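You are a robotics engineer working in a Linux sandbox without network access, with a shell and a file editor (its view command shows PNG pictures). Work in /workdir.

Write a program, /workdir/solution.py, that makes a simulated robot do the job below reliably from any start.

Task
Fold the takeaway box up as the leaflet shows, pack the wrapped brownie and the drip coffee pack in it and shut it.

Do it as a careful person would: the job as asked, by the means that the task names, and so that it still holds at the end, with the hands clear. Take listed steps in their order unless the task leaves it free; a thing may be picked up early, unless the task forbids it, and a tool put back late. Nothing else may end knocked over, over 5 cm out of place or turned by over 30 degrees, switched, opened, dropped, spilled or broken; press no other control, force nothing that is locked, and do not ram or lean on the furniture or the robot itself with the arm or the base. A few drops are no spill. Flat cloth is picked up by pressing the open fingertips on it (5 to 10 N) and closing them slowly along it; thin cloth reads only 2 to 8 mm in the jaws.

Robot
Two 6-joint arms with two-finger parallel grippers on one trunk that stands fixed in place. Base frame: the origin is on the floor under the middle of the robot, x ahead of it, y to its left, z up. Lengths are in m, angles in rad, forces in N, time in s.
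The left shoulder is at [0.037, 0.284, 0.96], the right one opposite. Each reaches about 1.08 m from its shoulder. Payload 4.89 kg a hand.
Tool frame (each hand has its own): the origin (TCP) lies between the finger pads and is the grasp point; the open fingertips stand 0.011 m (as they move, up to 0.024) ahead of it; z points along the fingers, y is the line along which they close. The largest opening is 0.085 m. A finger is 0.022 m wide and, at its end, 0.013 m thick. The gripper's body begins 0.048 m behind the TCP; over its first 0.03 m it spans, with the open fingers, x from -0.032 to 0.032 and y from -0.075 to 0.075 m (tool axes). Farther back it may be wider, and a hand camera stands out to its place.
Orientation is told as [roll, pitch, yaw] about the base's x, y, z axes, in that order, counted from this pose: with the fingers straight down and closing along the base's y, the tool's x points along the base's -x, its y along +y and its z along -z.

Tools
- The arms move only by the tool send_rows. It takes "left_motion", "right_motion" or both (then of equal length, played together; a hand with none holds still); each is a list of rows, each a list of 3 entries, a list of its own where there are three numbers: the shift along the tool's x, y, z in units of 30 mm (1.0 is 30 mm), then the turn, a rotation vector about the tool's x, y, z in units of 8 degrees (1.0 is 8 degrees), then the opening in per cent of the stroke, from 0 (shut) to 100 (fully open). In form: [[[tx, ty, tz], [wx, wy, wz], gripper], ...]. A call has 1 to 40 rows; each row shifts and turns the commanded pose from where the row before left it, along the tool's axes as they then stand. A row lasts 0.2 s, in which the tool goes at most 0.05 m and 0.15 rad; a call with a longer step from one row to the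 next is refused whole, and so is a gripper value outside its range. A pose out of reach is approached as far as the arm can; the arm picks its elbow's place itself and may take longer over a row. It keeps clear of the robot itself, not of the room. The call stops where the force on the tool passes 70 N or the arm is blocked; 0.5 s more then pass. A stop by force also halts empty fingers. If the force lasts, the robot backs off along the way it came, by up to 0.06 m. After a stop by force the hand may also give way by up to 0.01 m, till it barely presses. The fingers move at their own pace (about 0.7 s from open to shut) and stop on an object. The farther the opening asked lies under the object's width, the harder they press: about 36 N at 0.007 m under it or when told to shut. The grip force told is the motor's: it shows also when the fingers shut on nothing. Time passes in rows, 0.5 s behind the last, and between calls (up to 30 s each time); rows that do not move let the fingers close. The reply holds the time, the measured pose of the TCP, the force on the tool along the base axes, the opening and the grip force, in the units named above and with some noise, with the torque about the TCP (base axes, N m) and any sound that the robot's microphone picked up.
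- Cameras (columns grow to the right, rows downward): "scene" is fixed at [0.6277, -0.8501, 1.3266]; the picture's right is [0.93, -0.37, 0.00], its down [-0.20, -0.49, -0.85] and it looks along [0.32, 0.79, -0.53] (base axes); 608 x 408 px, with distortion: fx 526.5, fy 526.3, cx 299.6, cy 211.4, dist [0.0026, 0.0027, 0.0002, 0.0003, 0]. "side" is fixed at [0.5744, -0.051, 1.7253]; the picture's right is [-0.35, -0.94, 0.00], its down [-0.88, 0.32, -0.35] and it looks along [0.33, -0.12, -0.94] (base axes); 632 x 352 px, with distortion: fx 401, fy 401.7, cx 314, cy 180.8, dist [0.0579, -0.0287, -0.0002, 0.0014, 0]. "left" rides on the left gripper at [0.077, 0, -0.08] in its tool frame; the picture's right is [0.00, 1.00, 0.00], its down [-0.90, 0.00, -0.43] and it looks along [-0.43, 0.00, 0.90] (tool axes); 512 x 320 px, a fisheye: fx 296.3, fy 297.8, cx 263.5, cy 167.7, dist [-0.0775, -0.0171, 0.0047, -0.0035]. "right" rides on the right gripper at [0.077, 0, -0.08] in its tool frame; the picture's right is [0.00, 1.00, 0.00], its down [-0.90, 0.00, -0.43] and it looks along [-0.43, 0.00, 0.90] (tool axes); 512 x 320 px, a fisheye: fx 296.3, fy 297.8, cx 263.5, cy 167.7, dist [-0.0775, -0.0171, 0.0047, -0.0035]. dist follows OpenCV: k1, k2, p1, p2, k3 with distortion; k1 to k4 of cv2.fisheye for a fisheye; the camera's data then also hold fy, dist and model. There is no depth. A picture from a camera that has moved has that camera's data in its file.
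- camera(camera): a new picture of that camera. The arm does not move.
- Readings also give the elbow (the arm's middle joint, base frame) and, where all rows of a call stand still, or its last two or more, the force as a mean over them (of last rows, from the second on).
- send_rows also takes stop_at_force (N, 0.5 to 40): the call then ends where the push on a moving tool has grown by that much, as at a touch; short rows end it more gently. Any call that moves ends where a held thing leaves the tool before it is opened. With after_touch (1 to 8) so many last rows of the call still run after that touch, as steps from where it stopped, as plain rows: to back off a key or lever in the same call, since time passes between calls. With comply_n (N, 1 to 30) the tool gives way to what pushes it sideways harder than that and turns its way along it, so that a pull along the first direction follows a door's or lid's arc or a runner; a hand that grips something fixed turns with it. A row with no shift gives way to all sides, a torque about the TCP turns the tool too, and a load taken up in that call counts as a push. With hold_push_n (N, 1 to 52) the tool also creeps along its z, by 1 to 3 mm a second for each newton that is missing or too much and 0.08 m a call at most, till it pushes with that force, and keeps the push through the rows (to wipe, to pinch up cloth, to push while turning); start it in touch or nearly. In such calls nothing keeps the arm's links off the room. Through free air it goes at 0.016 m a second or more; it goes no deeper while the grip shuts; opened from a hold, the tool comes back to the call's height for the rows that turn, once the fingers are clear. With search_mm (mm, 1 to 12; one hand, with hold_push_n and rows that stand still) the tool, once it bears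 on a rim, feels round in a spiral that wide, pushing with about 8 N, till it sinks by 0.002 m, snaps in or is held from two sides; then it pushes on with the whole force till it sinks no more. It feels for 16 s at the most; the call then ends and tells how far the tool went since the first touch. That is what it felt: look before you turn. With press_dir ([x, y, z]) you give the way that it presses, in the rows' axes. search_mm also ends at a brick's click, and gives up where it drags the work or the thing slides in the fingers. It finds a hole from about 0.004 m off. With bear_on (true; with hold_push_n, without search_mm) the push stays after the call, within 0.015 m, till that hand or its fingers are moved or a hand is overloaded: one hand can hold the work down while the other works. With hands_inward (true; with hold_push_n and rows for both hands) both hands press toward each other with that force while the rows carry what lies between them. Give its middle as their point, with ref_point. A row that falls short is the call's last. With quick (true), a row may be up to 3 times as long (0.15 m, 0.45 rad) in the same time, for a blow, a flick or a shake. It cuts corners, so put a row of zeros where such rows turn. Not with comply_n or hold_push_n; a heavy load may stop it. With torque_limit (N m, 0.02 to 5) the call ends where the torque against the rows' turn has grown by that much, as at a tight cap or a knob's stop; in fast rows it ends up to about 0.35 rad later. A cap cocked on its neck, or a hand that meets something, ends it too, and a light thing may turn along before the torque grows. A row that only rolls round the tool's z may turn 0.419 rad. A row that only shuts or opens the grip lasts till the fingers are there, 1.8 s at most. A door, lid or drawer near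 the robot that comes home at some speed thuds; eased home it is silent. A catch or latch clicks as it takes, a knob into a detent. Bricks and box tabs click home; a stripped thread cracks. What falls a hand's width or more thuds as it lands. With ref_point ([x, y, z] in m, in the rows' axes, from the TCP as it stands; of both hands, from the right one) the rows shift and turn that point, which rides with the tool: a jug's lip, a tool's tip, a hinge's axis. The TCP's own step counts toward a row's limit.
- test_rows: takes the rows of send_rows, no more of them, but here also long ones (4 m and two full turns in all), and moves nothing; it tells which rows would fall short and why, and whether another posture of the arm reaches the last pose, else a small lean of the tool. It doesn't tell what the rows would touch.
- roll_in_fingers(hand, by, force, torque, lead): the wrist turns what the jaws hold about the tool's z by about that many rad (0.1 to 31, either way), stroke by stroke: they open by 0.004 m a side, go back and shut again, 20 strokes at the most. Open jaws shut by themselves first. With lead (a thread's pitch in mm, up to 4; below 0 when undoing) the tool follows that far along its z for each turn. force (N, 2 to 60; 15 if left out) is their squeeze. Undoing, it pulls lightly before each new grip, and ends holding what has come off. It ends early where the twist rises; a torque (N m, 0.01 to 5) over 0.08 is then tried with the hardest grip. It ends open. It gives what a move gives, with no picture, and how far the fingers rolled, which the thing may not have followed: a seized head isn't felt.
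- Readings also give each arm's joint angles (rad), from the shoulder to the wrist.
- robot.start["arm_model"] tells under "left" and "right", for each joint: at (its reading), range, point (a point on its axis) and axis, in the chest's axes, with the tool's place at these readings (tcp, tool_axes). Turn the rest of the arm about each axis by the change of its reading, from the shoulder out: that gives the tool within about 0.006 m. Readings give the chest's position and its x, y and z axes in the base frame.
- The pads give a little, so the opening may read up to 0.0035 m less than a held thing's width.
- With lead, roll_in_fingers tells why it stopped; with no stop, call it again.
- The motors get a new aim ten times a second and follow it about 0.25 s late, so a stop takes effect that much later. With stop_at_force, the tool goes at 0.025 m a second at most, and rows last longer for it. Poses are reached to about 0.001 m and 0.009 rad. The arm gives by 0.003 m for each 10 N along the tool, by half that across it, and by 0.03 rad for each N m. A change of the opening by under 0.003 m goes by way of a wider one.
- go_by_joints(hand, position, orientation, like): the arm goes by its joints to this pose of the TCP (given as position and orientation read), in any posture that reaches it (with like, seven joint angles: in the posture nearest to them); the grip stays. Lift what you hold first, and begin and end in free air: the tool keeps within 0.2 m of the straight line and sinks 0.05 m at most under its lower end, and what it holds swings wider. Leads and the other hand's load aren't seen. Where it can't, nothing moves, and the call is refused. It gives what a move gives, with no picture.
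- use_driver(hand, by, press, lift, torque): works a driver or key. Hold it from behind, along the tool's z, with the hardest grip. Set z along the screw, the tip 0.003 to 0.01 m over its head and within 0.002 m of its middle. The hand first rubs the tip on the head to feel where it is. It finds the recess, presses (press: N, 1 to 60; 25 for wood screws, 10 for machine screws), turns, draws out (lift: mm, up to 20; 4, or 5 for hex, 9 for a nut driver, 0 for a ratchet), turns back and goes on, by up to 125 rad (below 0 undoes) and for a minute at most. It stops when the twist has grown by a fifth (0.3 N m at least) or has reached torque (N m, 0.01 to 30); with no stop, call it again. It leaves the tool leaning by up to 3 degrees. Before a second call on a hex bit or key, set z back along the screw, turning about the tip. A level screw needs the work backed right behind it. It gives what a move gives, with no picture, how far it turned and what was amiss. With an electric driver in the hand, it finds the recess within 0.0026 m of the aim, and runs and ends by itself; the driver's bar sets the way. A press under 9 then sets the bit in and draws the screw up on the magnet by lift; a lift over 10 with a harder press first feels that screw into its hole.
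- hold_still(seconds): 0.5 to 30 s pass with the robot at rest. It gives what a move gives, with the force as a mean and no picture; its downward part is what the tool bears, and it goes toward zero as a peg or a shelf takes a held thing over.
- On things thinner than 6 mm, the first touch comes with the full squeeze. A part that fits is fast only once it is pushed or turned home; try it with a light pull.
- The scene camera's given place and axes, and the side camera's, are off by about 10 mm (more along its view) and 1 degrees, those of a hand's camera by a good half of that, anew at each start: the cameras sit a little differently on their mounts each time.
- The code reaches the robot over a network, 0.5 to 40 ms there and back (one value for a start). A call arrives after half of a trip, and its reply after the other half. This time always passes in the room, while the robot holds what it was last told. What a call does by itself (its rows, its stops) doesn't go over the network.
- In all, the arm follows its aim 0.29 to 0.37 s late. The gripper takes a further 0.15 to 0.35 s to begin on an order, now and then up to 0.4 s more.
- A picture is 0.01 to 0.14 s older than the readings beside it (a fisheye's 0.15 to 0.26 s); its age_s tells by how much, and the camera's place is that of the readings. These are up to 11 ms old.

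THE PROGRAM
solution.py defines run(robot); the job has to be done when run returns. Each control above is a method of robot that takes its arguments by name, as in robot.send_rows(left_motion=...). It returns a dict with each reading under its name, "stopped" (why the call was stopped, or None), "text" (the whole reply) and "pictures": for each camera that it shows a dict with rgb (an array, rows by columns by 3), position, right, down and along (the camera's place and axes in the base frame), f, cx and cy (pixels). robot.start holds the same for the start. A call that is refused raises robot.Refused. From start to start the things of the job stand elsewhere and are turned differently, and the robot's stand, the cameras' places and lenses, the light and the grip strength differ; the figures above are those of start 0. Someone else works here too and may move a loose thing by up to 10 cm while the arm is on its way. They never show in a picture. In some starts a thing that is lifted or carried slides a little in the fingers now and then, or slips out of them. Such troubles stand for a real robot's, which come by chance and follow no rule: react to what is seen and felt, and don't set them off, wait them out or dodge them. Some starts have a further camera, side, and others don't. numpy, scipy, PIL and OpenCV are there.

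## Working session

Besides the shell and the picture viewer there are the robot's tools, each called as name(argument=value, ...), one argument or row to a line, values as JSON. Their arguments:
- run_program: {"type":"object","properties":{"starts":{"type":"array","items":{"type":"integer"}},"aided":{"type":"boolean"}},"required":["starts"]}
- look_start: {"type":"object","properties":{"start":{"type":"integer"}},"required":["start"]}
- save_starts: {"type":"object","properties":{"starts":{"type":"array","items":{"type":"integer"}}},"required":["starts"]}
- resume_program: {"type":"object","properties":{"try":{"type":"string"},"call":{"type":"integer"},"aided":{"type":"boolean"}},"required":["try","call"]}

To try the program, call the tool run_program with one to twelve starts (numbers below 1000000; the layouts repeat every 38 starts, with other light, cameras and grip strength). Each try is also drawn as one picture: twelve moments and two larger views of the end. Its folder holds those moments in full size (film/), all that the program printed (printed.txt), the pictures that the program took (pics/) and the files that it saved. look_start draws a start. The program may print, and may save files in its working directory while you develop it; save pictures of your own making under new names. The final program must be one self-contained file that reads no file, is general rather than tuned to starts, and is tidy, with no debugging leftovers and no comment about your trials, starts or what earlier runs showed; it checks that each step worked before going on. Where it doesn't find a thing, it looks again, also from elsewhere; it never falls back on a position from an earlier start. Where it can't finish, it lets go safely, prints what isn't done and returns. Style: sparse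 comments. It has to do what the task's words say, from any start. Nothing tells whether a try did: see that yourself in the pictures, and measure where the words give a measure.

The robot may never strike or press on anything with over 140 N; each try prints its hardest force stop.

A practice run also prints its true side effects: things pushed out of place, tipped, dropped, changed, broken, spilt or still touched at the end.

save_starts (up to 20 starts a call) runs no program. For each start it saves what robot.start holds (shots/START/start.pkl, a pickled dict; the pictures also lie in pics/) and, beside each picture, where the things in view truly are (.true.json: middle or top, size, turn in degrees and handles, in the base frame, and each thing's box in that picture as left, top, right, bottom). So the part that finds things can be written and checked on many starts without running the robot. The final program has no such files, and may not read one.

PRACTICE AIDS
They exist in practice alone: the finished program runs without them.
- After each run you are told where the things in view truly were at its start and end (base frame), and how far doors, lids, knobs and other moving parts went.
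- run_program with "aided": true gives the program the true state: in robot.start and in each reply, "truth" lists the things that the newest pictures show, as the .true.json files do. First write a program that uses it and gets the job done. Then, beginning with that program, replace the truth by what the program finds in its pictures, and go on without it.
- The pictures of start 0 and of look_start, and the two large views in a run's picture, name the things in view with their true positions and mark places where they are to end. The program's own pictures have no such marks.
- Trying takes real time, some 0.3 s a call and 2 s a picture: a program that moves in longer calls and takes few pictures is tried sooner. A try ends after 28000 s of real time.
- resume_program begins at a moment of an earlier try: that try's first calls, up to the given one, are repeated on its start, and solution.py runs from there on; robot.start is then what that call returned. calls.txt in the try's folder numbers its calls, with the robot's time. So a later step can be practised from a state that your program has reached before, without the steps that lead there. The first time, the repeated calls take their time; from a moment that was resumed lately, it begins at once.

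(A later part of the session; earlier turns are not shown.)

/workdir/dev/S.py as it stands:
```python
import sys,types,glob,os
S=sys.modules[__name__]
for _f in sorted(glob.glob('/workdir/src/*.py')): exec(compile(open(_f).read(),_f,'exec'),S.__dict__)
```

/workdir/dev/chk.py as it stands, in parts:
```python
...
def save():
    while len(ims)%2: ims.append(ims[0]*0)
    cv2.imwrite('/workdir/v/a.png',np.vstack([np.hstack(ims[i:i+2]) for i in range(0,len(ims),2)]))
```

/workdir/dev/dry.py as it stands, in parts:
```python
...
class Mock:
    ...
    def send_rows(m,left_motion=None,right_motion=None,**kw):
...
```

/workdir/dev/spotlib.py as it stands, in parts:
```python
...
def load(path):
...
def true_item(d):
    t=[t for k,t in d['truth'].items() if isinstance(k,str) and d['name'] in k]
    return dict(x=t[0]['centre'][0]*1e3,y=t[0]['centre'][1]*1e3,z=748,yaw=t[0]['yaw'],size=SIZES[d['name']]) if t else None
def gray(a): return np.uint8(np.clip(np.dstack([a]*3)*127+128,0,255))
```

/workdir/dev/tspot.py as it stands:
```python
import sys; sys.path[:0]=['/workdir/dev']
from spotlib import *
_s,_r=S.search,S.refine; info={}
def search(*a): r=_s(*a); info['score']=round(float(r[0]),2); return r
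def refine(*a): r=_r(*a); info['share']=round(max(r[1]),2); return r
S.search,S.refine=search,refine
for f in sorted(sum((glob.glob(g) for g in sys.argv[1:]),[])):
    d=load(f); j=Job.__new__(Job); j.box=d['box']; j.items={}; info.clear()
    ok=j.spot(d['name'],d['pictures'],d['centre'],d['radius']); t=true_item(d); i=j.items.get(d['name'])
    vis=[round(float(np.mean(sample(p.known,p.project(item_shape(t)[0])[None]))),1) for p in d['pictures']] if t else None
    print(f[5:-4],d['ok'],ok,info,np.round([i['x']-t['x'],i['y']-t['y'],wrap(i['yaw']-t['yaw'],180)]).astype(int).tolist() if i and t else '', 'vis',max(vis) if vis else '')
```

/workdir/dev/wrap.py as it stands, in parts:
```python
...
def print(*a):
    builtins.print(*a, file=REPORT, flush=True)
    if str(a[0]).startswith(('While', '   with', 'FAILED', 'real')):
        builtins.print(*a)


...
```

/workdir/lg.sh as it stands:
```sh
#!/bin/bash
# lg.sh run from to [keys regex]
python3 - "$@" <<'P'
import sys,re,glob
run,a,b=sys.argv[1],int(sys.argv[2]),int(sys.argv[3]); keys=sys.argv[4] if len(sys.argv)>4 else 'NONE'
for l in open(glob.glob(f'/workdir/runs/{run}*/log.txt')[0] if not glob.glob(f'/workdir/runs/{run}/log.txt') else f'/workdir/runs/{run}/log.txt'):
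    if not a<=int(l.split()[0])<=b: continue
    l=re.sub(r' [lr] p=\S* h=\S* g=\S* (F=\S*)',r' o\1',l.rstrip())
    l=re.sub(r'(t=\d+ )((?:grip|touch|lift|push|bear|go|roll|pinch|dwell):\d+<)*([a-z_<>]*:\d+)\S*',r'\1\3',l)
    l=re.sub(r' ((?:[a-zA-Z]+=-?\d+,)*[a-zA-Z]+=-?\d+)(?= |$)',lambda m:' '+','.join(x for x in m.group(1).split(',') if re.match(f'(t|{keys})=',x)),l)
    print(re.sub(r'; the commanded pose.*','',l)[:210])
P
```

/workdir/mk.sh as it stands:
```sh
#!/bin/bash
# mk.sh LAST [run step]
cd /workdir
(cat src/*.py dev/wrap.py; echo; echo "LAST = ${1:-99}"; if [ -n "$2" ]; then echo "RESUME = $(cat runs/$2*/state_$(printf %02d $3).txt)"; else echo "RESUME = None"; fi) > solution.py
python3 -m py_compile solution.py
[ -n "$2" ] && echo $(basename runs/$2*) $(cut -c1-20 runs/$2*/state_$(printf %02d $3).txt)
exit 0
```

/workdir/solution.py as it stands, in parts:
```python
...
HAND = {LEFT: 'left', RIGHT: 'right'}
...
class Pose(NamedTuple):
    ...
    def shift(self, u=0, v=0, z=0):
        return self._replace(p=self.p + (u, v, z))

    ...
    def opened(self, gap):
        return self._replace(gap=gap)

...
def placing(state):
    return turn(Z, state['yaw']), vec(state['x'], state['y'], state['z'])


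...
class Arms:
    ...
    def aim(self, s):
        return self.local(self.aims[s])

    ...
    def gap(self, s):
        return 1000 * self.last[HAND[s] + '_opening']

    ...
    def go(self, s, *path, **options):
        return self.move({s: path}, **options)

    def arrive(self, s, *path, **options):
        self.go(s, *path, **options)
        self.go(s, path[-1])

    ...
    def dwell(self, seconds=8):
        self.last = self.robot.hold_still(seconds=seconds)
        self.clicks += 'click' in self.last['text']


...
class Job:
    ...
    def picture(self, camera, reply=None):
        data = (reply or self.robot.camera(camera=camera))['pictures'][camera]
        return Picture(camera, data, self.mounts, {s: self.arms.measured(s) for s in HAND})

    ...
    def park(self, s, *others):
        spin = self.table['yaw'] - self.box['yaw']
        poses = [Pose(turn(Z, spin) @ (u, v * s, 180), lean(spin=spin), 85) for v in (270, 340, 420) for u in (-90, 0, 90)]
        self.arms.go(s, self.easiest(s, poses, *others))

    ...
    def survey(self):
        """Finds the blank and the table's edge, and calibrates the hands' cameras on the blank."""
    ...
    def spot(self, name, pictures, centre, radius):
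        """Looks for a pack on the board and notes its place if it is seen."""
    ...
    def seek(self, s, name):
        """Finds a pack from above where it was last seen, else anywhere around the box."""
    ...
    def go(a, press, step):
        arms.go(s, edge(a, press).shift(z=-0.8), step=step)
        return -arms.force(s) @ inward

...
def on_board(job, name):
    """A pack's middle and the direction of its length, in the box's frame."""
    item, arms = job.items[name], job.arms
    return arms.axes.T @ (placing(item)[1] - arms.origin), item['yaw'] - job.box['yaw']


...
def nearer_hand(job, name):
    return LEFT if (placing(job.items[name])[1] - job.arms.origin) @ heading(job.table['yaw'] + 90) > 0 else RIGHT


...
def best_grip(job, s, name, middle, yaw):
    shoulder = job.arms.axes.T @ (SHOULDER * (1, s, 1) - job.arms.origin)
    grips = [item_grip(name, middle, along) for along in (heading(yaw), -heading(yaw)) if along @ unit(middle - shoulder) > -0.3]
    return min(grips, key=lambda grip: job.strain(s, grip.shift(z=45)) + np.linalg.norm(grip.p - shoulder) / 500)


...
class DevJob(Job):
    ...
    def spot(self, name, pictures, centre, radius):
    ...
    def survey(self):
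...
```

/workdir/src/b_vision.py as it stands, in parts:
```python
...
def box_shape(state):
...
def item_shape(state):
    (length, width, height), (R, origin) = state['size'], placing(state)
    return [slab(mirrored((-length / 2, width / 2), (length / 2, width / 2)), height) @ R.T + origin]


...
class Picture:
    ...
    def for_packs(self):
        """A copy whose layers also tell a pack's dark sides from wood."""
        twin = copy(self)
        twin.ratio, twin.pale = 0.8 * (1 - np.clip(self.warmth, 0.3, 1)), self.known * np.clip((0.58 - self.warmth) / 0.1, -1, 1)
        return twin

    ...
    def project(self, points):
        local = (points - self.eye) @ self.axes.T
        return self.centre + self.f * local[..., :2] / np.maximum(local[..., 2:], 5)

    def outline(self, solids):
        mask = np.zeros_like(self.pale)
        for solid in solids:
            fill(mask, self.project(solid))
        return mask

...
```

View /workdir/v.png

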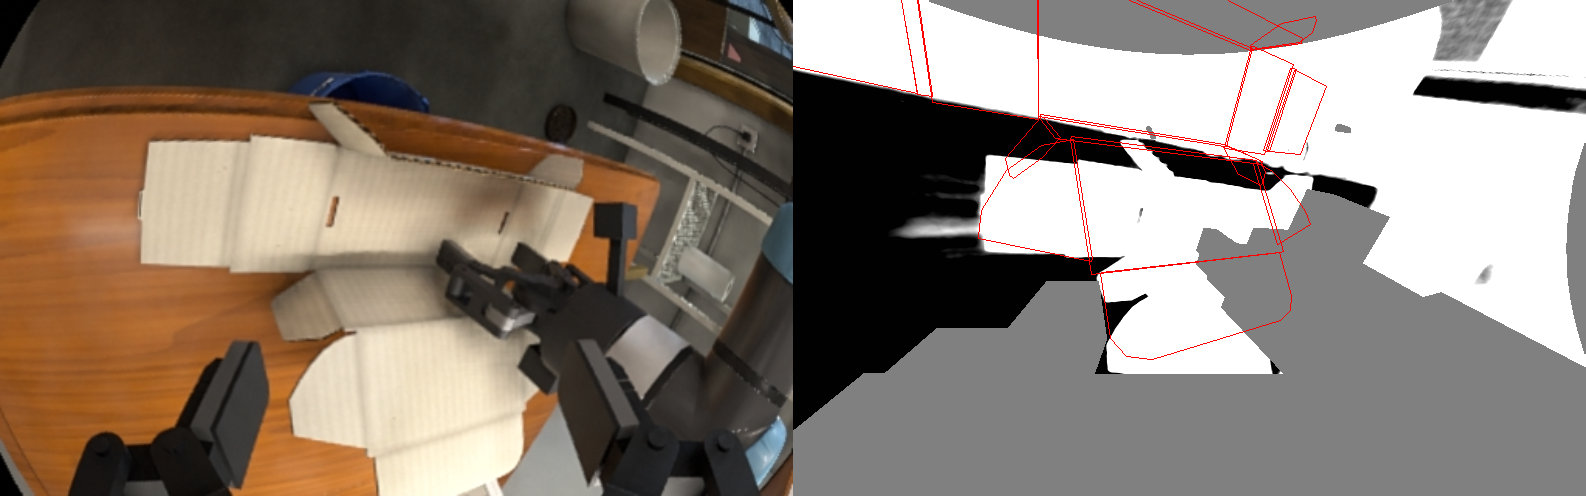

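```bash
cd /workdir && for s in 18 20 22 5 3 6 11 14 23 39 42; do echo == $s; grep -E 'take:' runs/078_start$s/log.txt | sed -E 's/ (front|back|lid|flap|[a-z][A-Z]+)=.*//' | sed -E 's/p=\S* //g' | cut -c1-150 | grep -E 'grip:' ; done; grep -A40 '== 15' runs/078_start22/report.txt | cut -c1-160
```

```text
== 18
354 t=699 grip:428<take:1213<pick:1238 l h=168.7 g=85.3/0.2 F=[0,1,0] r* h=1.3 g=47.6/17.0 F=[0,0,1]
375 t=736 grip:428<take:1213<pick:1238 l* h=0.1 g=40.0/2.1 F=[0,0,1] r h=169.4 g=85.2/0.0 F=[1,0,1]
376 t=737 grip:428<take:1213<pick:1238 l* h=0.1 g=40.0/1.6 F=[0,-1,1] r h=169.4 g=85.2/0.1 F=[0,0,1]
== 20
347 t=704 grip:428<take:1213<pick:1238 l h=167.4 g=85.1/0.2 F=[0,0,0] r* h=1.9 g=47.7/11.7 F=[1,1,2]
400 t=794 grip:428<take:1213<pick:1238 l* h=0.6 g=41.8/3.9 F=[-1,0,3] r h=168.3 g=85.3/0.1 F=[1,-1,0]
401 t=796 grip:428<take:1213<pick:1238 l* h=0.1 g=40.1/2.6 F=[1,0,-1] r h=168.3 g=85.3/0.0 F=[0,0,0]
427 t=832 grip:428<take:1213<pick:1238 l* h=1.0 g=39.9/1.4 F=[0,0,1] r h=168.3 g=85.1/0.1 F=[1,1,0]
428 t=833 grip:428<take:1213<pick:1238 l* h=0.9 g=39.9/1.3 F=[-1,0,0] r h=168.3 g=85.1/0.0 F=[0,0,0]
== 22
370 t=745 grip:428<take:1213<pick:1238 l h=169.2 g=85.0/0.1 F=[1,-1,0] r* h=1.4 g=47.4/25.1 F=[0,0,1]
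== 5
343 t=684 grip:428<take:1213<pick:1238 l h=168.4 g=84.7/0.1 F=[-1,1,0] r* h=1.4 g=47.7/14.6 F=[0,0,0]
364 t=722 grip:428<take:1213<pick:1238 l* h=0.8 g=41.0/1.7 F=[0,0,1] r h=168.6 g=85.2/0.0 F=[1,-1,1]
365 t=724 grip:428<take:1213<pick:1238 l* h=1.3 g=41.0/6.2 F=[0,0,1] r h=168.6 g=85.2/0.0 F=[-1,-1,0]
391 t=757 grip:428<take:1213<pick:1238 l* h=2.7 g=39.0/2.2 F=[0,0,1] r h=169.0 g=85.2/0.0 F=[0,0,0]
== 3
364 t=734 grip:428<take:1213<pick:1238 l h=168.3 g=85.1/0.2 F=[0,0,0] r* h=1.8 g=47.7/15.8 F=[0,0,0]
385 t=772 grip:428<take:1213<pick:1238 l* h=0.9 g=40.5/2.8 F=[0,0,2] r h=169.0 g=84.5/0.1 F=[1,0,0]
== 6
348 t=697 grip:428<take:1213<pick:1238 l h=168.0 g=85.2/0.0 F=[0,0,1] r* h=2.0 g=47.5/13.2 F=[0,0,-1]
369 t=738 grip:428<take:1213<pick:1238 l* h=2.2 g=40.3/3.1 F=[0,-1,1] r h=169.0 g=85.3/0.1 F=[0,0,1]
== 11
368 t=721 grip:428<take:1213<pick:1238 l h=168.4 g=85.3/0.0 F=[0,0,1] r* h=1.1 g=47.6/16.2 F=[1,0,-1]
389 t=759 grip:428<take:1213<pick:1238 l* h=0.2 g=40.5/3.0 F=[-1,0,2] r h=168.0 g=85.0/0.0 F=[0,0,0]
== 14
354 t=720 grip:428<take:1213<pick:1238 l h=167.0 g=85.4/0.0 F=[0,0,0] r* h=2.2 g=47.4/24.2 F=[1,0,-1]
375 t=759 grip:428<take:1213<pick:1238 l* h=3.8 g=40.1/3.2 F=[0,-1,2] r h=168.6 g=84.7/0.0 F=[-1,-1,1]
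== 23
356 t=719 grip:428<take:1213<pick:1238 l h=167.8 g=85.0/0.1 F=[-1,-1,0] r* h=1.6 g=47.4/11.6 F=[1,0,0]
377 t=759 grip:428<take:1213<pick:1238 l* h=1.3 g=41.0/2.3 F=[1,0,1] r h=168.5 g=85.3/0.0 F=[1,-1,0]
== 39
461 t=874 grip:428<take:1213<pick:1238 l h=169.0 g=85.3/0.1 F=[0,0,1] r* h=2.4 g=47.9/13.0 F=[0,1,1]
510 t=957 grip:428<take:1213<pick:1238 l* h=1.6 g=41.1/2.8 F=[0,-1,2] r h=167.6 g=84.6/0.1 F=[1,-1,0]
== 42
420 t=821 grip:428<take:1213<pick:1238 l h=168.7 g=85.0/0.0 F=[0,0,0] r* h=2.0 g=47.8/14.1 F=[0,1,1]
441 t=859 grip:428<take:1213<pick:1238 l* h=2.2 g=40.7/2.2 F=[-1,0,0] r h=168.7 g=85.1/0.0 F=[-1,0,0]
442 t=860 grip:428<take:1213<pick:1238 l* h=2.1 g=40.7/3.1 F=[0,0,2] r h=168.7 g=85.1/0.0 F=[1,-1,1]
== 15 pack the coffee (call 352)
#355 spot coffee by seek: True [-1, -1, -1]
#359 spot coffee by pick: False [-1, -1, -1]
#363 spot coffee by seek: True [-1, -1, -1]
#367 spot coffee by pick: False [-1, -1, -1]
While trying to pack the coffee: the load slipped out of the fingers
   withdraw at call 374 ['<lambda>:1466', 'pack:1266', 'arrive:424', 'go:421', 'move:408', 'check_load:388']
#381 t=762 look 0.85 at 709,-43,3 err [-1.0, 1.9, 0.1, -0.1] bro[1, 2, -2] front=91/89 back=89/90 lid=-50/-52 flap=56/53 eFL=90/89 eBL=90/? oL=89/? tL=82/82 iL=
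#385 t=769 look 0.74 at 709,-44,3 err [-1.2, 1.3, 0.1, -0.0] bro[1, 2, -2] front=91/89 back=89/90 lid=-50/-52 flap=56/53 eFL=90/89 eBL=90/? oL=89/? tL=82/82 iL=
#389 spot coffee by seek: False 
#392 spot coffee by seek: False 
#395 spot coffee by seek: False 
#398 spot coffee by seek: False 
While trying to pack the coffee: the coffee was not found
   withdraw at call 398 ['<lambda>:1466', 'pack:1260']
#403 t=790 look 0.76 at 709,-44,3 err [-1.0, 1.4, 0.1, -0.2] bro[1, 2, -2] front=91/89 back=89/90 lid=-50/-52 flap=56/53 eFL=90/89 eBL=90/? oL=89/? tL=82/82 iL=
#407 t=797 look 0.72 at 709,-44,3 err [-1.2, 1.5, 0.1, 0.3] bro[1, 2, -2] front=91/89 back=89/90 lid=-50/-52 flap=56/53 eFL=90/89 eBL=90/? oL=89/? tL=82/82 iL=9
#411 spot coffee by seek: False 
#414 spot coffee by seek: False 
#417 spot coffee by seek: False 
#420 spot coffee by seek: False 
While trying to pack the coffee: the coffee was not found
   withdraw at call 420 ['<lambda>:1466', 'pack:1260']
#425 t=818 look 0.73 at 708,-43,3 err [-2.0, 2.1, 0.1, 0.4] bro[1, 2, -2] front=91/89 back=89/90 lid=-50/-52 flap=56/53 eFL=90/89 eBL=90/? oL=89/? tL=82/82 iL=9
#429 t=826 look 0.73 at 709,-44,3 err [-1.3, 1.3, 0.1, 0.0] bro[1, 2, -2] front=91/89 back=89/90 lid=-50/-52 flap=56/53 eFL=90/89 eBL=90/? oL=89/? tL=82/82 iL=9
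#433 spot coffee by seek: False 
#436 spot coffee by seek: False 
#439 spot coffee by seek: False 
#442 spot coffee by seek: False 
While trying to pack the coffee: the coffee was not found
   withdraw at call 442 ['<lambda>:1466', 'pack:1260']
FAILED at call 445 Failed('gave up') []
real 1791 sim 845.9
```

```bash
cd /workdir && python3 dev/tspot.py 'runs/078_start22/spot_03[5-9]*coffee.pkl'; cat > dev/vspot.py <<'E'
import sys; sys.path[:0]=['/workdir/dev']
from spotlib import *
rows=[]
for f in sys.argv[1:]:
    d=load(f); p=d['pictures'][-1]; q=p.for_packs(); t=true_item(d)
    green=np.clip((q.green/q.red-1.07)/0.05,-1,1)*(1 if d['name']=='coffee' else -1)
    layer=np.minimum(q.pale,green)*q.known*(1-q.outline(box_shape(d['box'])))
    g=gray(layer)
    if t: cv2.polylines(g,[cv2.convexHull(np.int32(p.project(item_shape(t)[0])))],True,(255,0,0),1)
    rows.append(np.hstack([p.raw,cv2.resize(g,(512,320),interpolation=cv2.INTER_AREA)]))
tools.Image.fromarray(np.vstack(rows)).save('/workdir/v.png')
E
python3 dev/vspot.py runs/078_start22/spot_0359_coffee.pkl runs/078_start22/spot_0389_coffee.pkl runs/078_start22/spot_0392_coffee.pkl; ./lg.sh 078_start22 370 378
```

```text
078_start22/spot_0351_coffee False False {'score': 0.0}  vis 0.5
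078_start22/spot_0355_coffee True True {'score': 0.71, 'share': np.float64(0.84)} [-1, -1, -1] vis 1.0
078_start22/spot_0359_coffee False False {'score': 0.35}  vis 1.0
078_start22/spot_0363_coffee True True {'score': 0.71, 'share': np.float64(0.84)} [-1, -1, -1] vis 1.0
078_start22/spot_0367_coffee False False {'score': 0.37}  vis 1.0
078_start22/spot_0389_coffee False False {'score': 0.0}  vis 0.0
078_start22/spot_0392_coffee False False {'score': 0.0}  vis 0.0
078_start22/spot_0395_coffee False False {'score': 0.29}  vis 0.8
078_start22/spot_0398_coffee False False {'score': 0.42}  vis 1.0
370 t=745 take:1213 oF=[1,-1,0] r* p=[168,-283,25] h=1.4 g=47.4/25.1 F=[0,0,1] 
371 t=750 pack:1266 oF=[0,0,0] r* p=[7,-202,79] h=56.7 g=42.7/0.0 F=[0,0,1]  stopped in row 24 (right hand): the held thing left the tool
372 t=752 check_load:386 oF=[0,0,0] oF=[-1,1,0] 
373 t=752 check_load:386 oF=[0,1,1] oF=[0,0,0] 
374 t=754 check_load:386 oF=[1,0,0] oF=[0,0,0] 
376 t=754 park:734 l* p=[-74,275,180] h=169.2 g=85.0/0.0 F=[0,0,1] oF=[0,0,1] 
377 t=756 let_go:463 oF=[-1,0,1] r* p=[6,-202,154] h=131.6 g=42.7/0.0 F=[0,0,1] 
378 t=757 withdraw:853 oF=[1,-1,0] r* p=[6,-262,172] h=150.0 g=42.7/0.0 F=[0,0,0] 
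```

View /workdir/v.png

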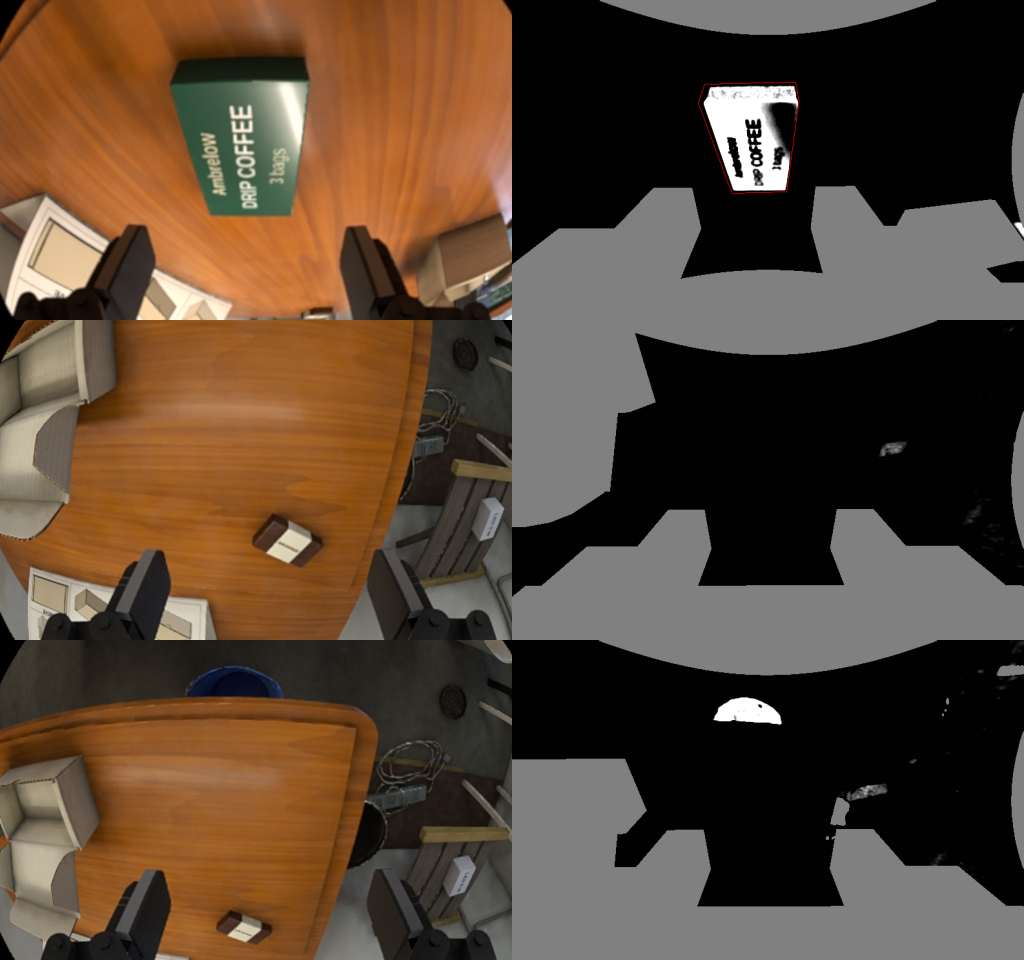

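```bash
cd /workdir && python3 dev/vspot.py runs/078_start22/spot_0395_coffee.pkl runs/078_start22/spot_0398_coffee.pkl; ls runs/07[0-8]*/spot*.pkl | wc -l;  ls runs/07[0-8]*/look*.pkl | wc -l; nproc; free -g | head -2; df -h . | tail -1
```

```text
2254
1226
2
               total        used        free      shared  buff/cache   available
Mem:               3           0           3           0           0           3
/dev/vda        252G  2.4G   79G   3% /
```

View /workdir/v.png

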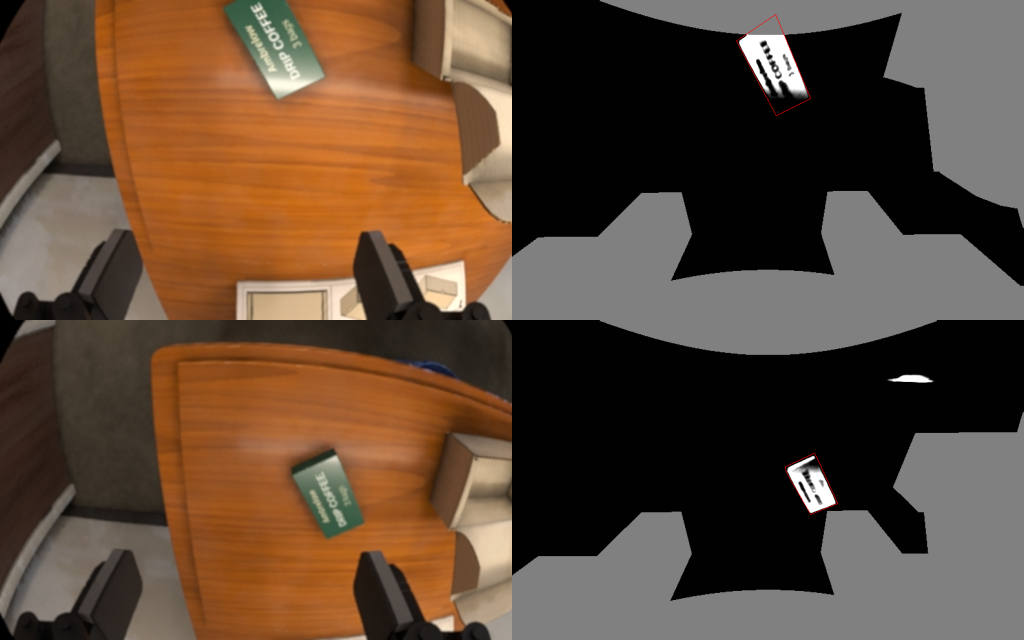

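```bash
cd /workdir && ./lg.sh 078_start18 372 392; echo; ./lg.sh 078_start20 398 445; cat runs/078_start18/printed.txt | tail; ls runs/078_start18 | head -5
```

```text
373 t=731 take:1210 l* p=[189,252,51] h=33.9 g=75.1/0.0 F=[0,0,0] oF=[0,1,0] 
374 t=733 take:1211 l* p=[189,252,25] h=8.1 g=75.1/0.0 F=[1,0,0] oF=[0,0,-1] 
375 t=736 take:1213 l* p=[189,252,25] h=0.1 g=40.0/2.1 F=[0,0,1] oF=[1,0,1]  stopped in row 6 (left hand): the held thing left the tool
376 t=737 take:1213 l* p=[189,252,25] h=0.1 g=40.0/1.6 F=[0,-1,1] oF=[0,0,1] 
377 t=744 pack:1266 l* p=[-1,-1,115] h=92.5 g=40.0/0.9 F=[0,0,-1] oF=[-1,0,0] 
378 t=744 pack:1266 l* p=[1,0,115] h=92.9 g=40.0/1.4 F=[0,0,1] oF=[0,0,0] 
379 t=748 pack:1267 l* p=[1,0,60] h=37.5 g=40.0/1.3 F=[-1,1,-1] oF=[0,0,0] 
380 t=750 pack:1271 l* p=[1,0,60] h=39.1 g=49.7/0.2 F=[0,0,-1] oF=[0,-1,0] 
381 t=751 pack:1272 l* p=[1,0,65] h=44.7 g=49.7/0.0 F=[0,0,1] oF=[0,0,0] 
382 t=753 pack:1273 l* p=[1,0,65] h=42.2 g=30.1/0.1 F=[0,0,0] oF=[0,0,0] 
383 t=755 packed:1245 l* p=[0,1,165] h=142.0 g=30.1/0.1 F=[0,0,0] oF=[0,0,0] 
385 t=758 look:787 l* p=[-28,149,193] h=157.1 g=85.0/0.1 F=[0,1,0] oF=[-1,0,-1] 
387 t=760 park:734 l* p=[-95,269,181] h=169.4 g=85.0/0.2 F=[0,0,0] oF=[0,0,-1] 
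388 t=764 press:881 l* p=[-1,102,89] h=62.2 g=0.0/20.2 F=[0,0,0] oF=[0,0,1] 
389 t=765 press:881 l* p=[-1,102,90] h=63.7 g=0.0/19.8 F=[0,0,0] oF=[0,-1,1] 
390 t=767 press:882 l* p=[0,103,81] h=54.2 g=0.0/17.5 F=[0,1,0] oF=[1,0,0]  stopped in row 6 (left hand): the force on the tool changed by as much as was asked
391 t=769 press:885 l* p=[1,103,79] h=53.0 g=0.0/17.2 F=[-7,2,28] oF=[-1,0,0] 
392 t=770 relax:446 l* p=[1,103,79] h=52.8 g=0.0/17.8 F=[1,0,29] oF=[0,0,0] 

398 t=789 take:1210 l* p=[229,168,50] h=33.3 g=75.1/0.1 F=[-1,-1,0] oF=[0,0,0] 
399 t=791 take:1211 l* p=[229,167,26] h=8.8 g=75.1/0.0 F=[-1,1,0] oF=[0,0,0] 
400 t=794 take:1213 l* p=[229,167,25] h=0.6 g=41.8/3.9 F=[-1,0,3] oF=[1,-1,0]  stopped in row 8 (left hand): the held thing left the tool
401 t=796 take:1213 l* p=[229,168,25] h=0.1 g=40.1/2.6 F=[1,0,-1] oF=[0,0,0] 
402 t=797 pack:1266 l* p=[226,169,57] h=32.0 g=39.8/0.0 F=[1,0,0] oF=[1,1,0]  stopped in row 4 (left hand): the held thing left the tool
403 t=798 check_load:386 oF=[0,0,1] oF=[0,-1,0] 
404 t=799 check_load:386 oF=[1,0,1] oF=[0,1,1] 
405 t=800 check_load:386 oF=[0,0,-1] oF=[0,0,0] 
407 t=801 let_go:463 l* p=[215,148,129] h=104.4 g=39.8/0.0 F=[0,0,0] oF=[0,1,-1] 
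408 t=803 withdraw:853 l* p=[216,208,176] h=151.6 g=39.8/0.1 F=[-1,0,0] oF=[0,0,0] 
409 t=805 park:734 l* p=[-73,275,180] h=169.0 g=84.5/0.1 F=[-1,0,0] oF=[-1,1,1] 
410 t=806 park:734 oF=[0,0,0] r* p=[-108,-264,179] h=168.2 g=85.3/0.1 F=[0,0,0] 
411 t=808 look:787 l* p=[-27,150,192] h=156.6 g=84.5/0.1 F=[-1,-1,1] oF=[0,-1,0] 
413 t=812 packed:1245 oF=[0,0,0] r* p=[0,1,163] h=140.0 g=30.1/0.0 F=[1,0,0] 
415 t=816 look:787 oF=[0,0,0] r* p=[-27,-150,193] h=157.1 g=85.1/0.1 F=[0,0,0] 
417 t=818 park:734 oF=[0,-1,0] r* p=[-108,-264,180] h=169.3 g=85.1/0.0 F=[0,-1,0] 
418 t=819 park:734 oF=[0,-2,-1] r* p=[-108,-264,180] h=169.3 g=85.1/0.1 F=[0,1,0] 
419 t=821 seek:830 l* p=[86,238,200] h=188.1 g=84.5/0.1 F=[0,0,0] oF=[0,-1,0] 
421 t=822 park:734 oF=[1,0,-1] r* p=[-108,-263,179] h=168.2 g=85.1/0.1 F=[0,0,0] 
422 t=826 pick:1233 l* p=[226,166,66] h=49.1 g=74.7/0.1 F=[0,0,0] oF=[0,-1,0] 
423 t=826 pick:1233 l* p=[227,166,65] h=47.8 g=74.7/0.0 F=[0,0,0] oF=[0,0,0] 
425 t=828 take:1210 l* p=[226,169,52] h=34.9 g=74.7/0.1 F=[0,0,-1] oF=[0,0,0] 
426 t=830 take:1211 l* p=[227,170,25] h=8.3 g=74.7/0.1 F=[0,0,0] oF=[-1,0,0] 
427 t=832 take:1213 l* p=[227,170,26] h=1.0 g=39.9/1.4 F=[0,0,1] oF=[1,1,0]  stopped in row 7 (left hand): the held thing left the tool
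428 t=833 take:1213 l* p=[226,169,26] h=0.9 g=39.9/1.3 F=[-1,0,0] oF=[0,0,0] 
429 t=841 pack:1266 l* p=[0,0,116] h=93.6 g=39.9/0.8 F=[-1,0,0] oF=[0,-1,-1] 
430 t=842 pack:1266 l* p=[-1,0,116] h=93.3 g=39.9/1.4 F=[0,-1,-1] oF=[1,-1,0] 
431 t=846 pack:1267 l* p=[-1,1,59] h=36.5 g=39.9/0.8 F=[0,0,-1] oF=[0,-1,0] 
432 t=848 pack:1271 l* p=[-1,1,59] h=38.1 g=50.0/0.0 F=[0,0,0] oF=[1,0,-1] 
433 t=849 pack:1272 l* p=[0,1,65] h=44.5 g=50.0/0.0 F=[-1,0,0] oF=[-1,0,0] 
434 t=851 pack:1273 l* p=[0,1,65] h=42.2 g=29.9/0.1 F=[0,0,0] oF=[0,1,0] 
435 t=853 packed:1245 l* p=[-1,0,166] h=142.8 g=29.9/0.1 F=[0,0,1] oF=[0,1,0] 
437 t=856 look:787 l* p=[-27,149,192] h=156.9 g=85.1/0.0 F=[-1,0,0] oF=[0,1,-1] 
439 t=858 park:734 l* p=[-70,277,181] h=170.1 g=85.1/0.1 F=[0,1,0] oF=[0,1,0] 
440 t=862 press:881 l* p=[1,102,89] h=62.3 g=0.0/20.3 F=[0,-1,1] oF=[-1,1,1] 
441 t=863 press:881 l* p=[0,102,89] h=62.3 g=0.0/20.8 F=[0,0,0] oF=[0,0,-1] 
442 t=865 press:882 l* p=[-1,102,81] h=54.6 g=0.0/15.3 F=[0,2,1] oF=[-1,0,-1]  stopped in row 5 (left hand): the force on the tool changed by as much as was asked
443 t=867 press:885 l* p=[0,102,80] h=53.4 g=0.0/15.0 F=[-5,2,30] oF=[0,-1,0] 
444 t=868 relax:446 l* p=[0,102,79] h=52.9 g=0.0/14.7 F=[-1,1,30] oF=[0,1,0] 
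445 t=871 look:787 oF=[-1,1,29] r* p=[-27,-150,193] h=157.2 g=85.1/0.1 F=[0,0,0] 
real 1863 sim 858.9
calls.txt
film
film.png
log.txt
look_0019.pkl
```

```bash
cd /workdir && cat dev/x4.py; echo ------; cat dev/x5.py; ls runs | awk -F_ '{print $1}' | uniq -c | tail -12
```

```text
def experiment(job, spy):
    arms = job.arms
    job.survey()
    name = 'brownie'
    s = nearer_hand(job, name)
    job.park(-s)
    job.seek(s, name)
    k = int([t for k, t in spy.truth.items() if 'brownie' in k][0]['centre'][0] * 1e3 // 7) % 4
    s = pick(job, name)
    held = arms.aim(s)
    out = [(arms.gap(s), arms.squeeze(s))]
    H = (60, 85, 105, 130)[k]
    arms.go(s, held.shift(z=35), Pose(held.p, lean(), held.gap).at_height(H), wait=3)
    out += [(arms.gap(s), arms.squeeze(s)), H]
    arms.grip(s, 70)
    job.seek(s, name)
    builtins.print(out)
------


def experiment(job, spy):
    arms = job.arms
    job.survey()
    name = 'brownie'
    s = nearer_hand(job, name)
    job.park(-s)
    job.seek(s, name)
    for _ in range(2):
        grip = best_grip(job, s, name, *on_board(job, name))
        arms.arrive(s, grip.shift(z=100), grip.shift(z=40), wait=1)
        job.spot(name, [job.picture(HAND[s])], placing(job.items[name])[1], 160)
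    grip = best_grip(job, s, name, *on_board(job, name))
    arms.go(s, grip.shift(z=25))
    arms.go(s, grip, step=5, stop_at_force=4)
    arms.grip(s, 53.3, 5)
    out = [(arms.gap(s), arms.squeeze(s))]
    for G in (50.2, 47.1, 44, 40.9, 37.8, 34.7, 31.6):
        n = spy.calls
        arms.go(s, *[arms.aim(s).opened(g) for g in np.linspace(G + 3.1, G, 7)[1:]], wait=4)
        f = [arms.squeeze(s)]
        arms.dwell(0.5)
        out.append((G, round(arms.gap(s), 1), f + [arms.squeeze(s)], spy.calls - n, round(spy.last['clock'], 1)))
    arms.grip(s, 70)
    job.seek(s, name)
    builtins.print(out)
      1 067
      1 068
      4 069
      4 070
      3 071
      6 072
      8 073
      3 074
      8 075
      6 076
      3 077
     12 078
```

```bash
cd /workdir && python3 - <<'E'
import pickle,glob,json
for s in (18,20,5,3,42):
    last=None
    for f in sorted(glob.glob(f'runs/078_start{s}/pics/*.true.json')):
        d=json.load(open(f))
        d=d if isinstance(d,list) else d.get('things',d)
        for t in d:
            if 'brownie' in t['name']:
                k={a:b for a,b in t.items() if a not in('box','centre','yaw','top','name')}
                if k!=last: print(s,f.split('/')[-1],t.get('centre'),k)
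                last=k
E
ls runs/078_start18/pics | tail -5; tail -5 runs/078_start18/calls.txt
```

```text
465_right.png
472_right.json
472_right.png
486_right.json
486_right.png
431 851.6 s send_rows
432 853.2 s send_rows
433 856.6 s send_rows
434 858.9 s send_rows
435 858.9 s camera
```

```bash
cd /workdir && python3 - <<'E'
import pickle,glob,json
for s in (18,20,5,3,42):
    last=None
    for f in sorted(glob.glob(f'runs/078_start{s}/look_*.pkl')):
        d=pickle.load(open(f,'rb'))
        for n,t in d['truth'].items():
            if isinstance(n,str) and 'brownie' in n:
                k={a:b for a,b in t.items() if a not in('box','centre','yaw','top','name')}
                if k!=last: print(s,f.split('/')[-1],t.get('centre'),k)
                last=k
E
for s in 18 20; do ls runs/078_start$s/pics | grep -v json | tail -12 | tr '\n' ' '; done
```

```text
18 look_0019.pkl [0.884, 0.277, 0.756] {'size': [0.075, 0.046, 0.017], 'tilt': 0, 'foot_top_z': [0.748, 0.765]}
18 look_0386.pkl [0.685, 0.031, 0.775] {'size': [0.075, 0.046, 0.017], 'tilt': 0, 'foot_top_z': [0.767, 0.784]}
20 look_0019.pkl [0.957, 0.269, 0.756] {'size': [0.075, 0.046, 0.017], 'tilt': 0, 'foot_top_z': [0.748, 0.765]}
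20 look_0438.pkl [0.703, 0.05, 0.775] {'size': [0.075, 0.046, 0.017], 'tilt': 0, 'foot_top_z': [0.767, 0.784]}
5 look_0019.pkl [0.889, 0.197, 0.756] {'size': [0.075, 0.046, 0.017], 'tilt': 0, 'foot_top_z': [0.748, 0.765]}
5 look_0401.pkl [0.695, -0.028, 0.775] {'size': [0.075, 0.046, 0.017], 'tilt': 0, 'foot_top_z': [0.767, 0.784]}
3 look_0019.pkl [0.93, 0.197, 0.756] {'size': [0.075, 0.046, 0.017], 'tilt': 0, 'foot_top_z': [0.748, 0.765]}
3 look_0395.pkl [0.702, -0.038, 0.775] {'size': [0.075, 0.046, 0.017], 'tilt': 0, 'foot_top_z': [0.767, 0.784]}
42 look_0019.pkl [0.652, 0.173, 0.756] {'size': [0.075, 0.046, 0.017], 'tilt': 0, 'foot_top_z': [0.748, 0.765]}
42 look_0452.pkl [0.598, -0.074, 0.775] {'size': [0.075, 0.046, 0.017], 'tilt': 0, 'foot_top_z': [0.767, 0.784]}
397_right.png 409_right.png 411_right.png 415_left.png 419_left.png 432_left.png 434_left.png 443_right.png 449_right.png 465_right.png 472_right.png 486_right.png 462_left.png 464_right.png 466_right.png 470_left.png 474_left.png 487_left.png 489_left.png 497_right.png 504_right.png 519_right.png 526_right.png 540_right.png 
```

```bash
cd /workdir && for d in runs/07[2-7]_*; do echo "$d: $(grep -v '^real' $d/printed.txt | tr '\n' ' ' | sed 's/np.float64//g' | cut -c1-330)"; done
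```

```text
runs/072_start0: While trying to fold the flap: a fold does not stand as it should    withdraw at call 281 ['confirm:793'] 
runs/072_start1: While trying to raise the front wall: a fold does not stand as it should    withdraw at call 124 ['confirm:793'] While trying to fold the left ears: the board was not felt    withdraw at call 175 ['prepare:1377', 'station:1370', 'g:1612', 'carry:1349', 'take_tab:1321'] While trying to fold the left ears: the board was not felt  
runs/072_start12: While trying to pack the coffee: the pack slipped out of the fingers    withdraw at call 355 ['<lambda>:1441', 'pack:1236', 'arrive:415', 'go:412', 'move:399'] While trying to pack the coffee: the box was not recognised    withdraw at call 394 ['<lambda>:1441', 'pack:1246', 'look:1574', 'look:787'] While trying to pack the coffe
runs/072_start16: While trying to raise the left side: a fold does not stand as it should    withdraw at call 242 ['confirm:793'] While trying to raise the left side: a fold does not stand as it should    withdraw at call 317 ['confirm:793'] While trying to raise the left side: a fold does not stand as it should    withdraw at call 368 ['confirm:
runs/072_start7: While trying to lift the lid: the end of the side was missed    withdraw at call 24 ['prepare:1377', 'station:1370', 'g:1612', 'carry:1349', 'take_tab:1324', 'pinch:847'] 
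runs/072_start8: While trying to lift the lid: the end of the side was missed    withdraw at call 36 ['prepare:1377', 'station:1370', 'g:1612', 'carry:1349', 'take_tab:1324', 'pinch:847'] While trying to lift the lid: the end of the side was missed    withdraw at call 56 ['prepare:1377', 'station:1370', 'g:1612', 'carry:1349', 'take_tab:1324', '
runs/073_start1: While trying to fold the left ears: a pose is out of reach    withdraw at call 166 ['fold_ears:991', 'go:412', 'move:408'] While trying to fold the left ears: a pose is out of reach    withdraw at call 182 ['fold_ears:991', 'go:412', 'move:408'] While trying to fold the left ears: a pose is out of reach    withdraw at call 199 [
runs/073_start12: While trying to pack the brownie: the load slipped out of the fingers    withdraw at call 379 ['<lambda>:1447', 'pack:1247', 'arrive:415', 'go:412', 'move:399'] 
runs/073_start13: While trying to lock the right side: the doubled side wall was missed    withdraw at call 274 ['lock_side:1048', 'pinch:852'] While trying to lock the right side: the doubled side wall was missed    withdraw at call 316 ['lock_side:1048', 'pinch:852'] While trying to lock the right side: the doubled side wall was missed    withd
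runs/073_start16: 
runs/073_start21: While trying to lock the right side: the doubled side wall was missed    withdraw at call 218 ['lock_side:1048', 'pinch:852'] While trying to lock the right side: the doubled side wall was missed    withdraw at call 254 ['lock_side:1048', 'pinch:852'] While trying to lock the right side: the doubled side wall was missed    withd
runs/073_start25: 
runs/073_start4: 
runs/073_start8: 
runs/074_start2: [35, (36.1, 6.0), (36.1, 5.1), (36.1, 6.5), (36.1, 5.4)] 
runs/074_start20: [38, (39.9, 4.0), (39.4, 3.0), (39.4, 3.4), (39.4, 2.7)] 
runs/074_start5: [39.5, (41.1, 3.4), (40.4, 2.6), (40.4, 2.2), (40.4, 2.6)] 
runs/075_start1: While trying to fold the left wing: a hand was stopped: stopped in row 3 (left hand): the arm was blocked (forearm on something outside); the commanded pose is now the measured one    withdraw at call 387 ['fold_wing:1091', 'go:413', 'move:407'] While trying to pack the brownie: the brownie could not be picked up    withdraw at 
runs/075_start10: 
runs/075_start13: While trying to pack the brownie: the load slipped out of the fingers    withdraw at call 433 ['<lambda>:1450', 'pack:1251', 'arrive:416', 'go:413', 'move:400'] 
runs/075_start15: 
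runs/075_start17: While trying to lift the lid: the end of the side was missed    withdraw at call 37 ['prepare:1388', 'station:1381', 'g:1620', 'carry:1357', 'take_tab:1336', 'pinch:853'] 
runs/075_start19: 
runs/075_start21: 
runs/075_start30: 
runs/076_start12: [(38.4, 5.5), (38.4, 4.7), 60] 
runs/076_start13: [(37.900000000000006, 6.3), (37.900000000000006, 5.9), 105] 
runs/076_start27: [(39.300000000000004, 3.3), (39.300000000000004, 3.5), 85] 
runs/076_start7: [(36.5, 4.5), (36.5, 4.5), 130] 
runs/076_start9: [(33.099999999999994, 4.7), (33.099999999999994, 4.5), 105] 
runs/077_start13: [(53.1, 0.0), (50.2, 51.4, [0.0, 0.0], 2, 50.5), (47.1, 47.3, [0.1, 0.2], 2, 55.0), (44, 44.3, [1.4, 1.1], 3, 59.5), (40.9, 41.3, [1.8, 1.7], 2, 64.4), (37.8, 39.2, [3.8, 3.9], 2, 73.7), (34.7, 36.6, [7.3, 7.0], 2, 77.7), (31.6, 33.2, [8.6, 9.5], 2, 81.4)] 
runs/077_start7: [(53.199999999999996, 0.1), (50.2, 50.2, [0.0, 0.1], 2, 53.1), (47.1, 46.9, [0.0, 0.1], 2, 57.5), (44, 45.3, [0.6, 1.1], 2, 62.2), (40.9, 41.7, [2.3, 1.3], 2, 66.4), (37.8, 38.5, [1.7, 1.4], 2, 71.1), (34.7, 34.8, [1.5, 1.6], 3, 77.5), (31.6, 32.2, [1.2, 1.2], 4, 84.7)] 
runs/077_start9: [(52.8, 0.0), (50.2, 50.5, [0.0, 0.0], 2, 49.4), (47.1, 48.0, [0.1, 0.1], 2, 54.3), (44, 44.3, [1.4, 0.4], 3, 59.0), (40.9, 41.2, [2.1, 2.3], 3, 63.6), (37.8, 38.7, [4.3, 4.1], 2, 68.2), (34.7, 36.2, [6.3, 6.2], 2, 72.3), (31.6, 34.3, [8.7, 8.2], 2, 76.1)] 
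```

```bash
cd /workdir && cat > dev/x6.py <<'E'


def approach(job, name):
    arms = job.arms
    job.survey()
    s = nearer_hand(job, name)
    job.park(-s)
    job.seek(s, name)
    for _ in range(2):
        grip = best_grip(job, s, name, *on_board(job, name))
        arms.arrive(s, grip.shift(z=100), grip.shift(z=40), wait=1)
        job.spot(name, [job.picture(HAND[s])], placing(job.items[name])[1], 160)
    grip = best_grip(job, s, name, *on_board(job, name))
    arms.go(s, grip.shift(z=25))
    arms.go(s, grip, step=5, stop_at_force=4)
    return s, grip


def squeeze(job, s, G):
    arms = job.arms
    pose = arms.aim(s).opened(G)
    arms.last = job.robot.send_rows(**{HAND[s] + '_motion': arms.rows(s, [{s: pose}] * 6)})
    arms.aims[s] = arms.aims[s].opened(G)
    mark, r = '!' * bool(arms.last['stopped']), []
    for _ in range(4):
        arms.dwell(0.5)
        r.append((arms.gap(s), arms.last[HAND[s] + '_grasp_force']))
    g, f = np.mean(r, 0)
    return f'{G}{mark}:{g:.1f}/{f:.1f}'


def experiment(job, spy):
    s, grip = approach(job, 'brownie')
    out = []
    for G in (55, 44.5, 55, 43, 55, 41.5, 55, 44.5, 75, 39.5, 55, 44.5, 55, 43, 75, 39.5, 75, 39.5, 55, 43, 70):
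        r = squeeze(job, s, G)
        if G < 50:
            out.append(r)
    job.seek(s, 'brownie')
    builtins.print(' '.join(out))
E
./mk.sh && cat dev/x6.py >> solution.py && python3 -m py_compile solution.py
```

```text
(no output)
```

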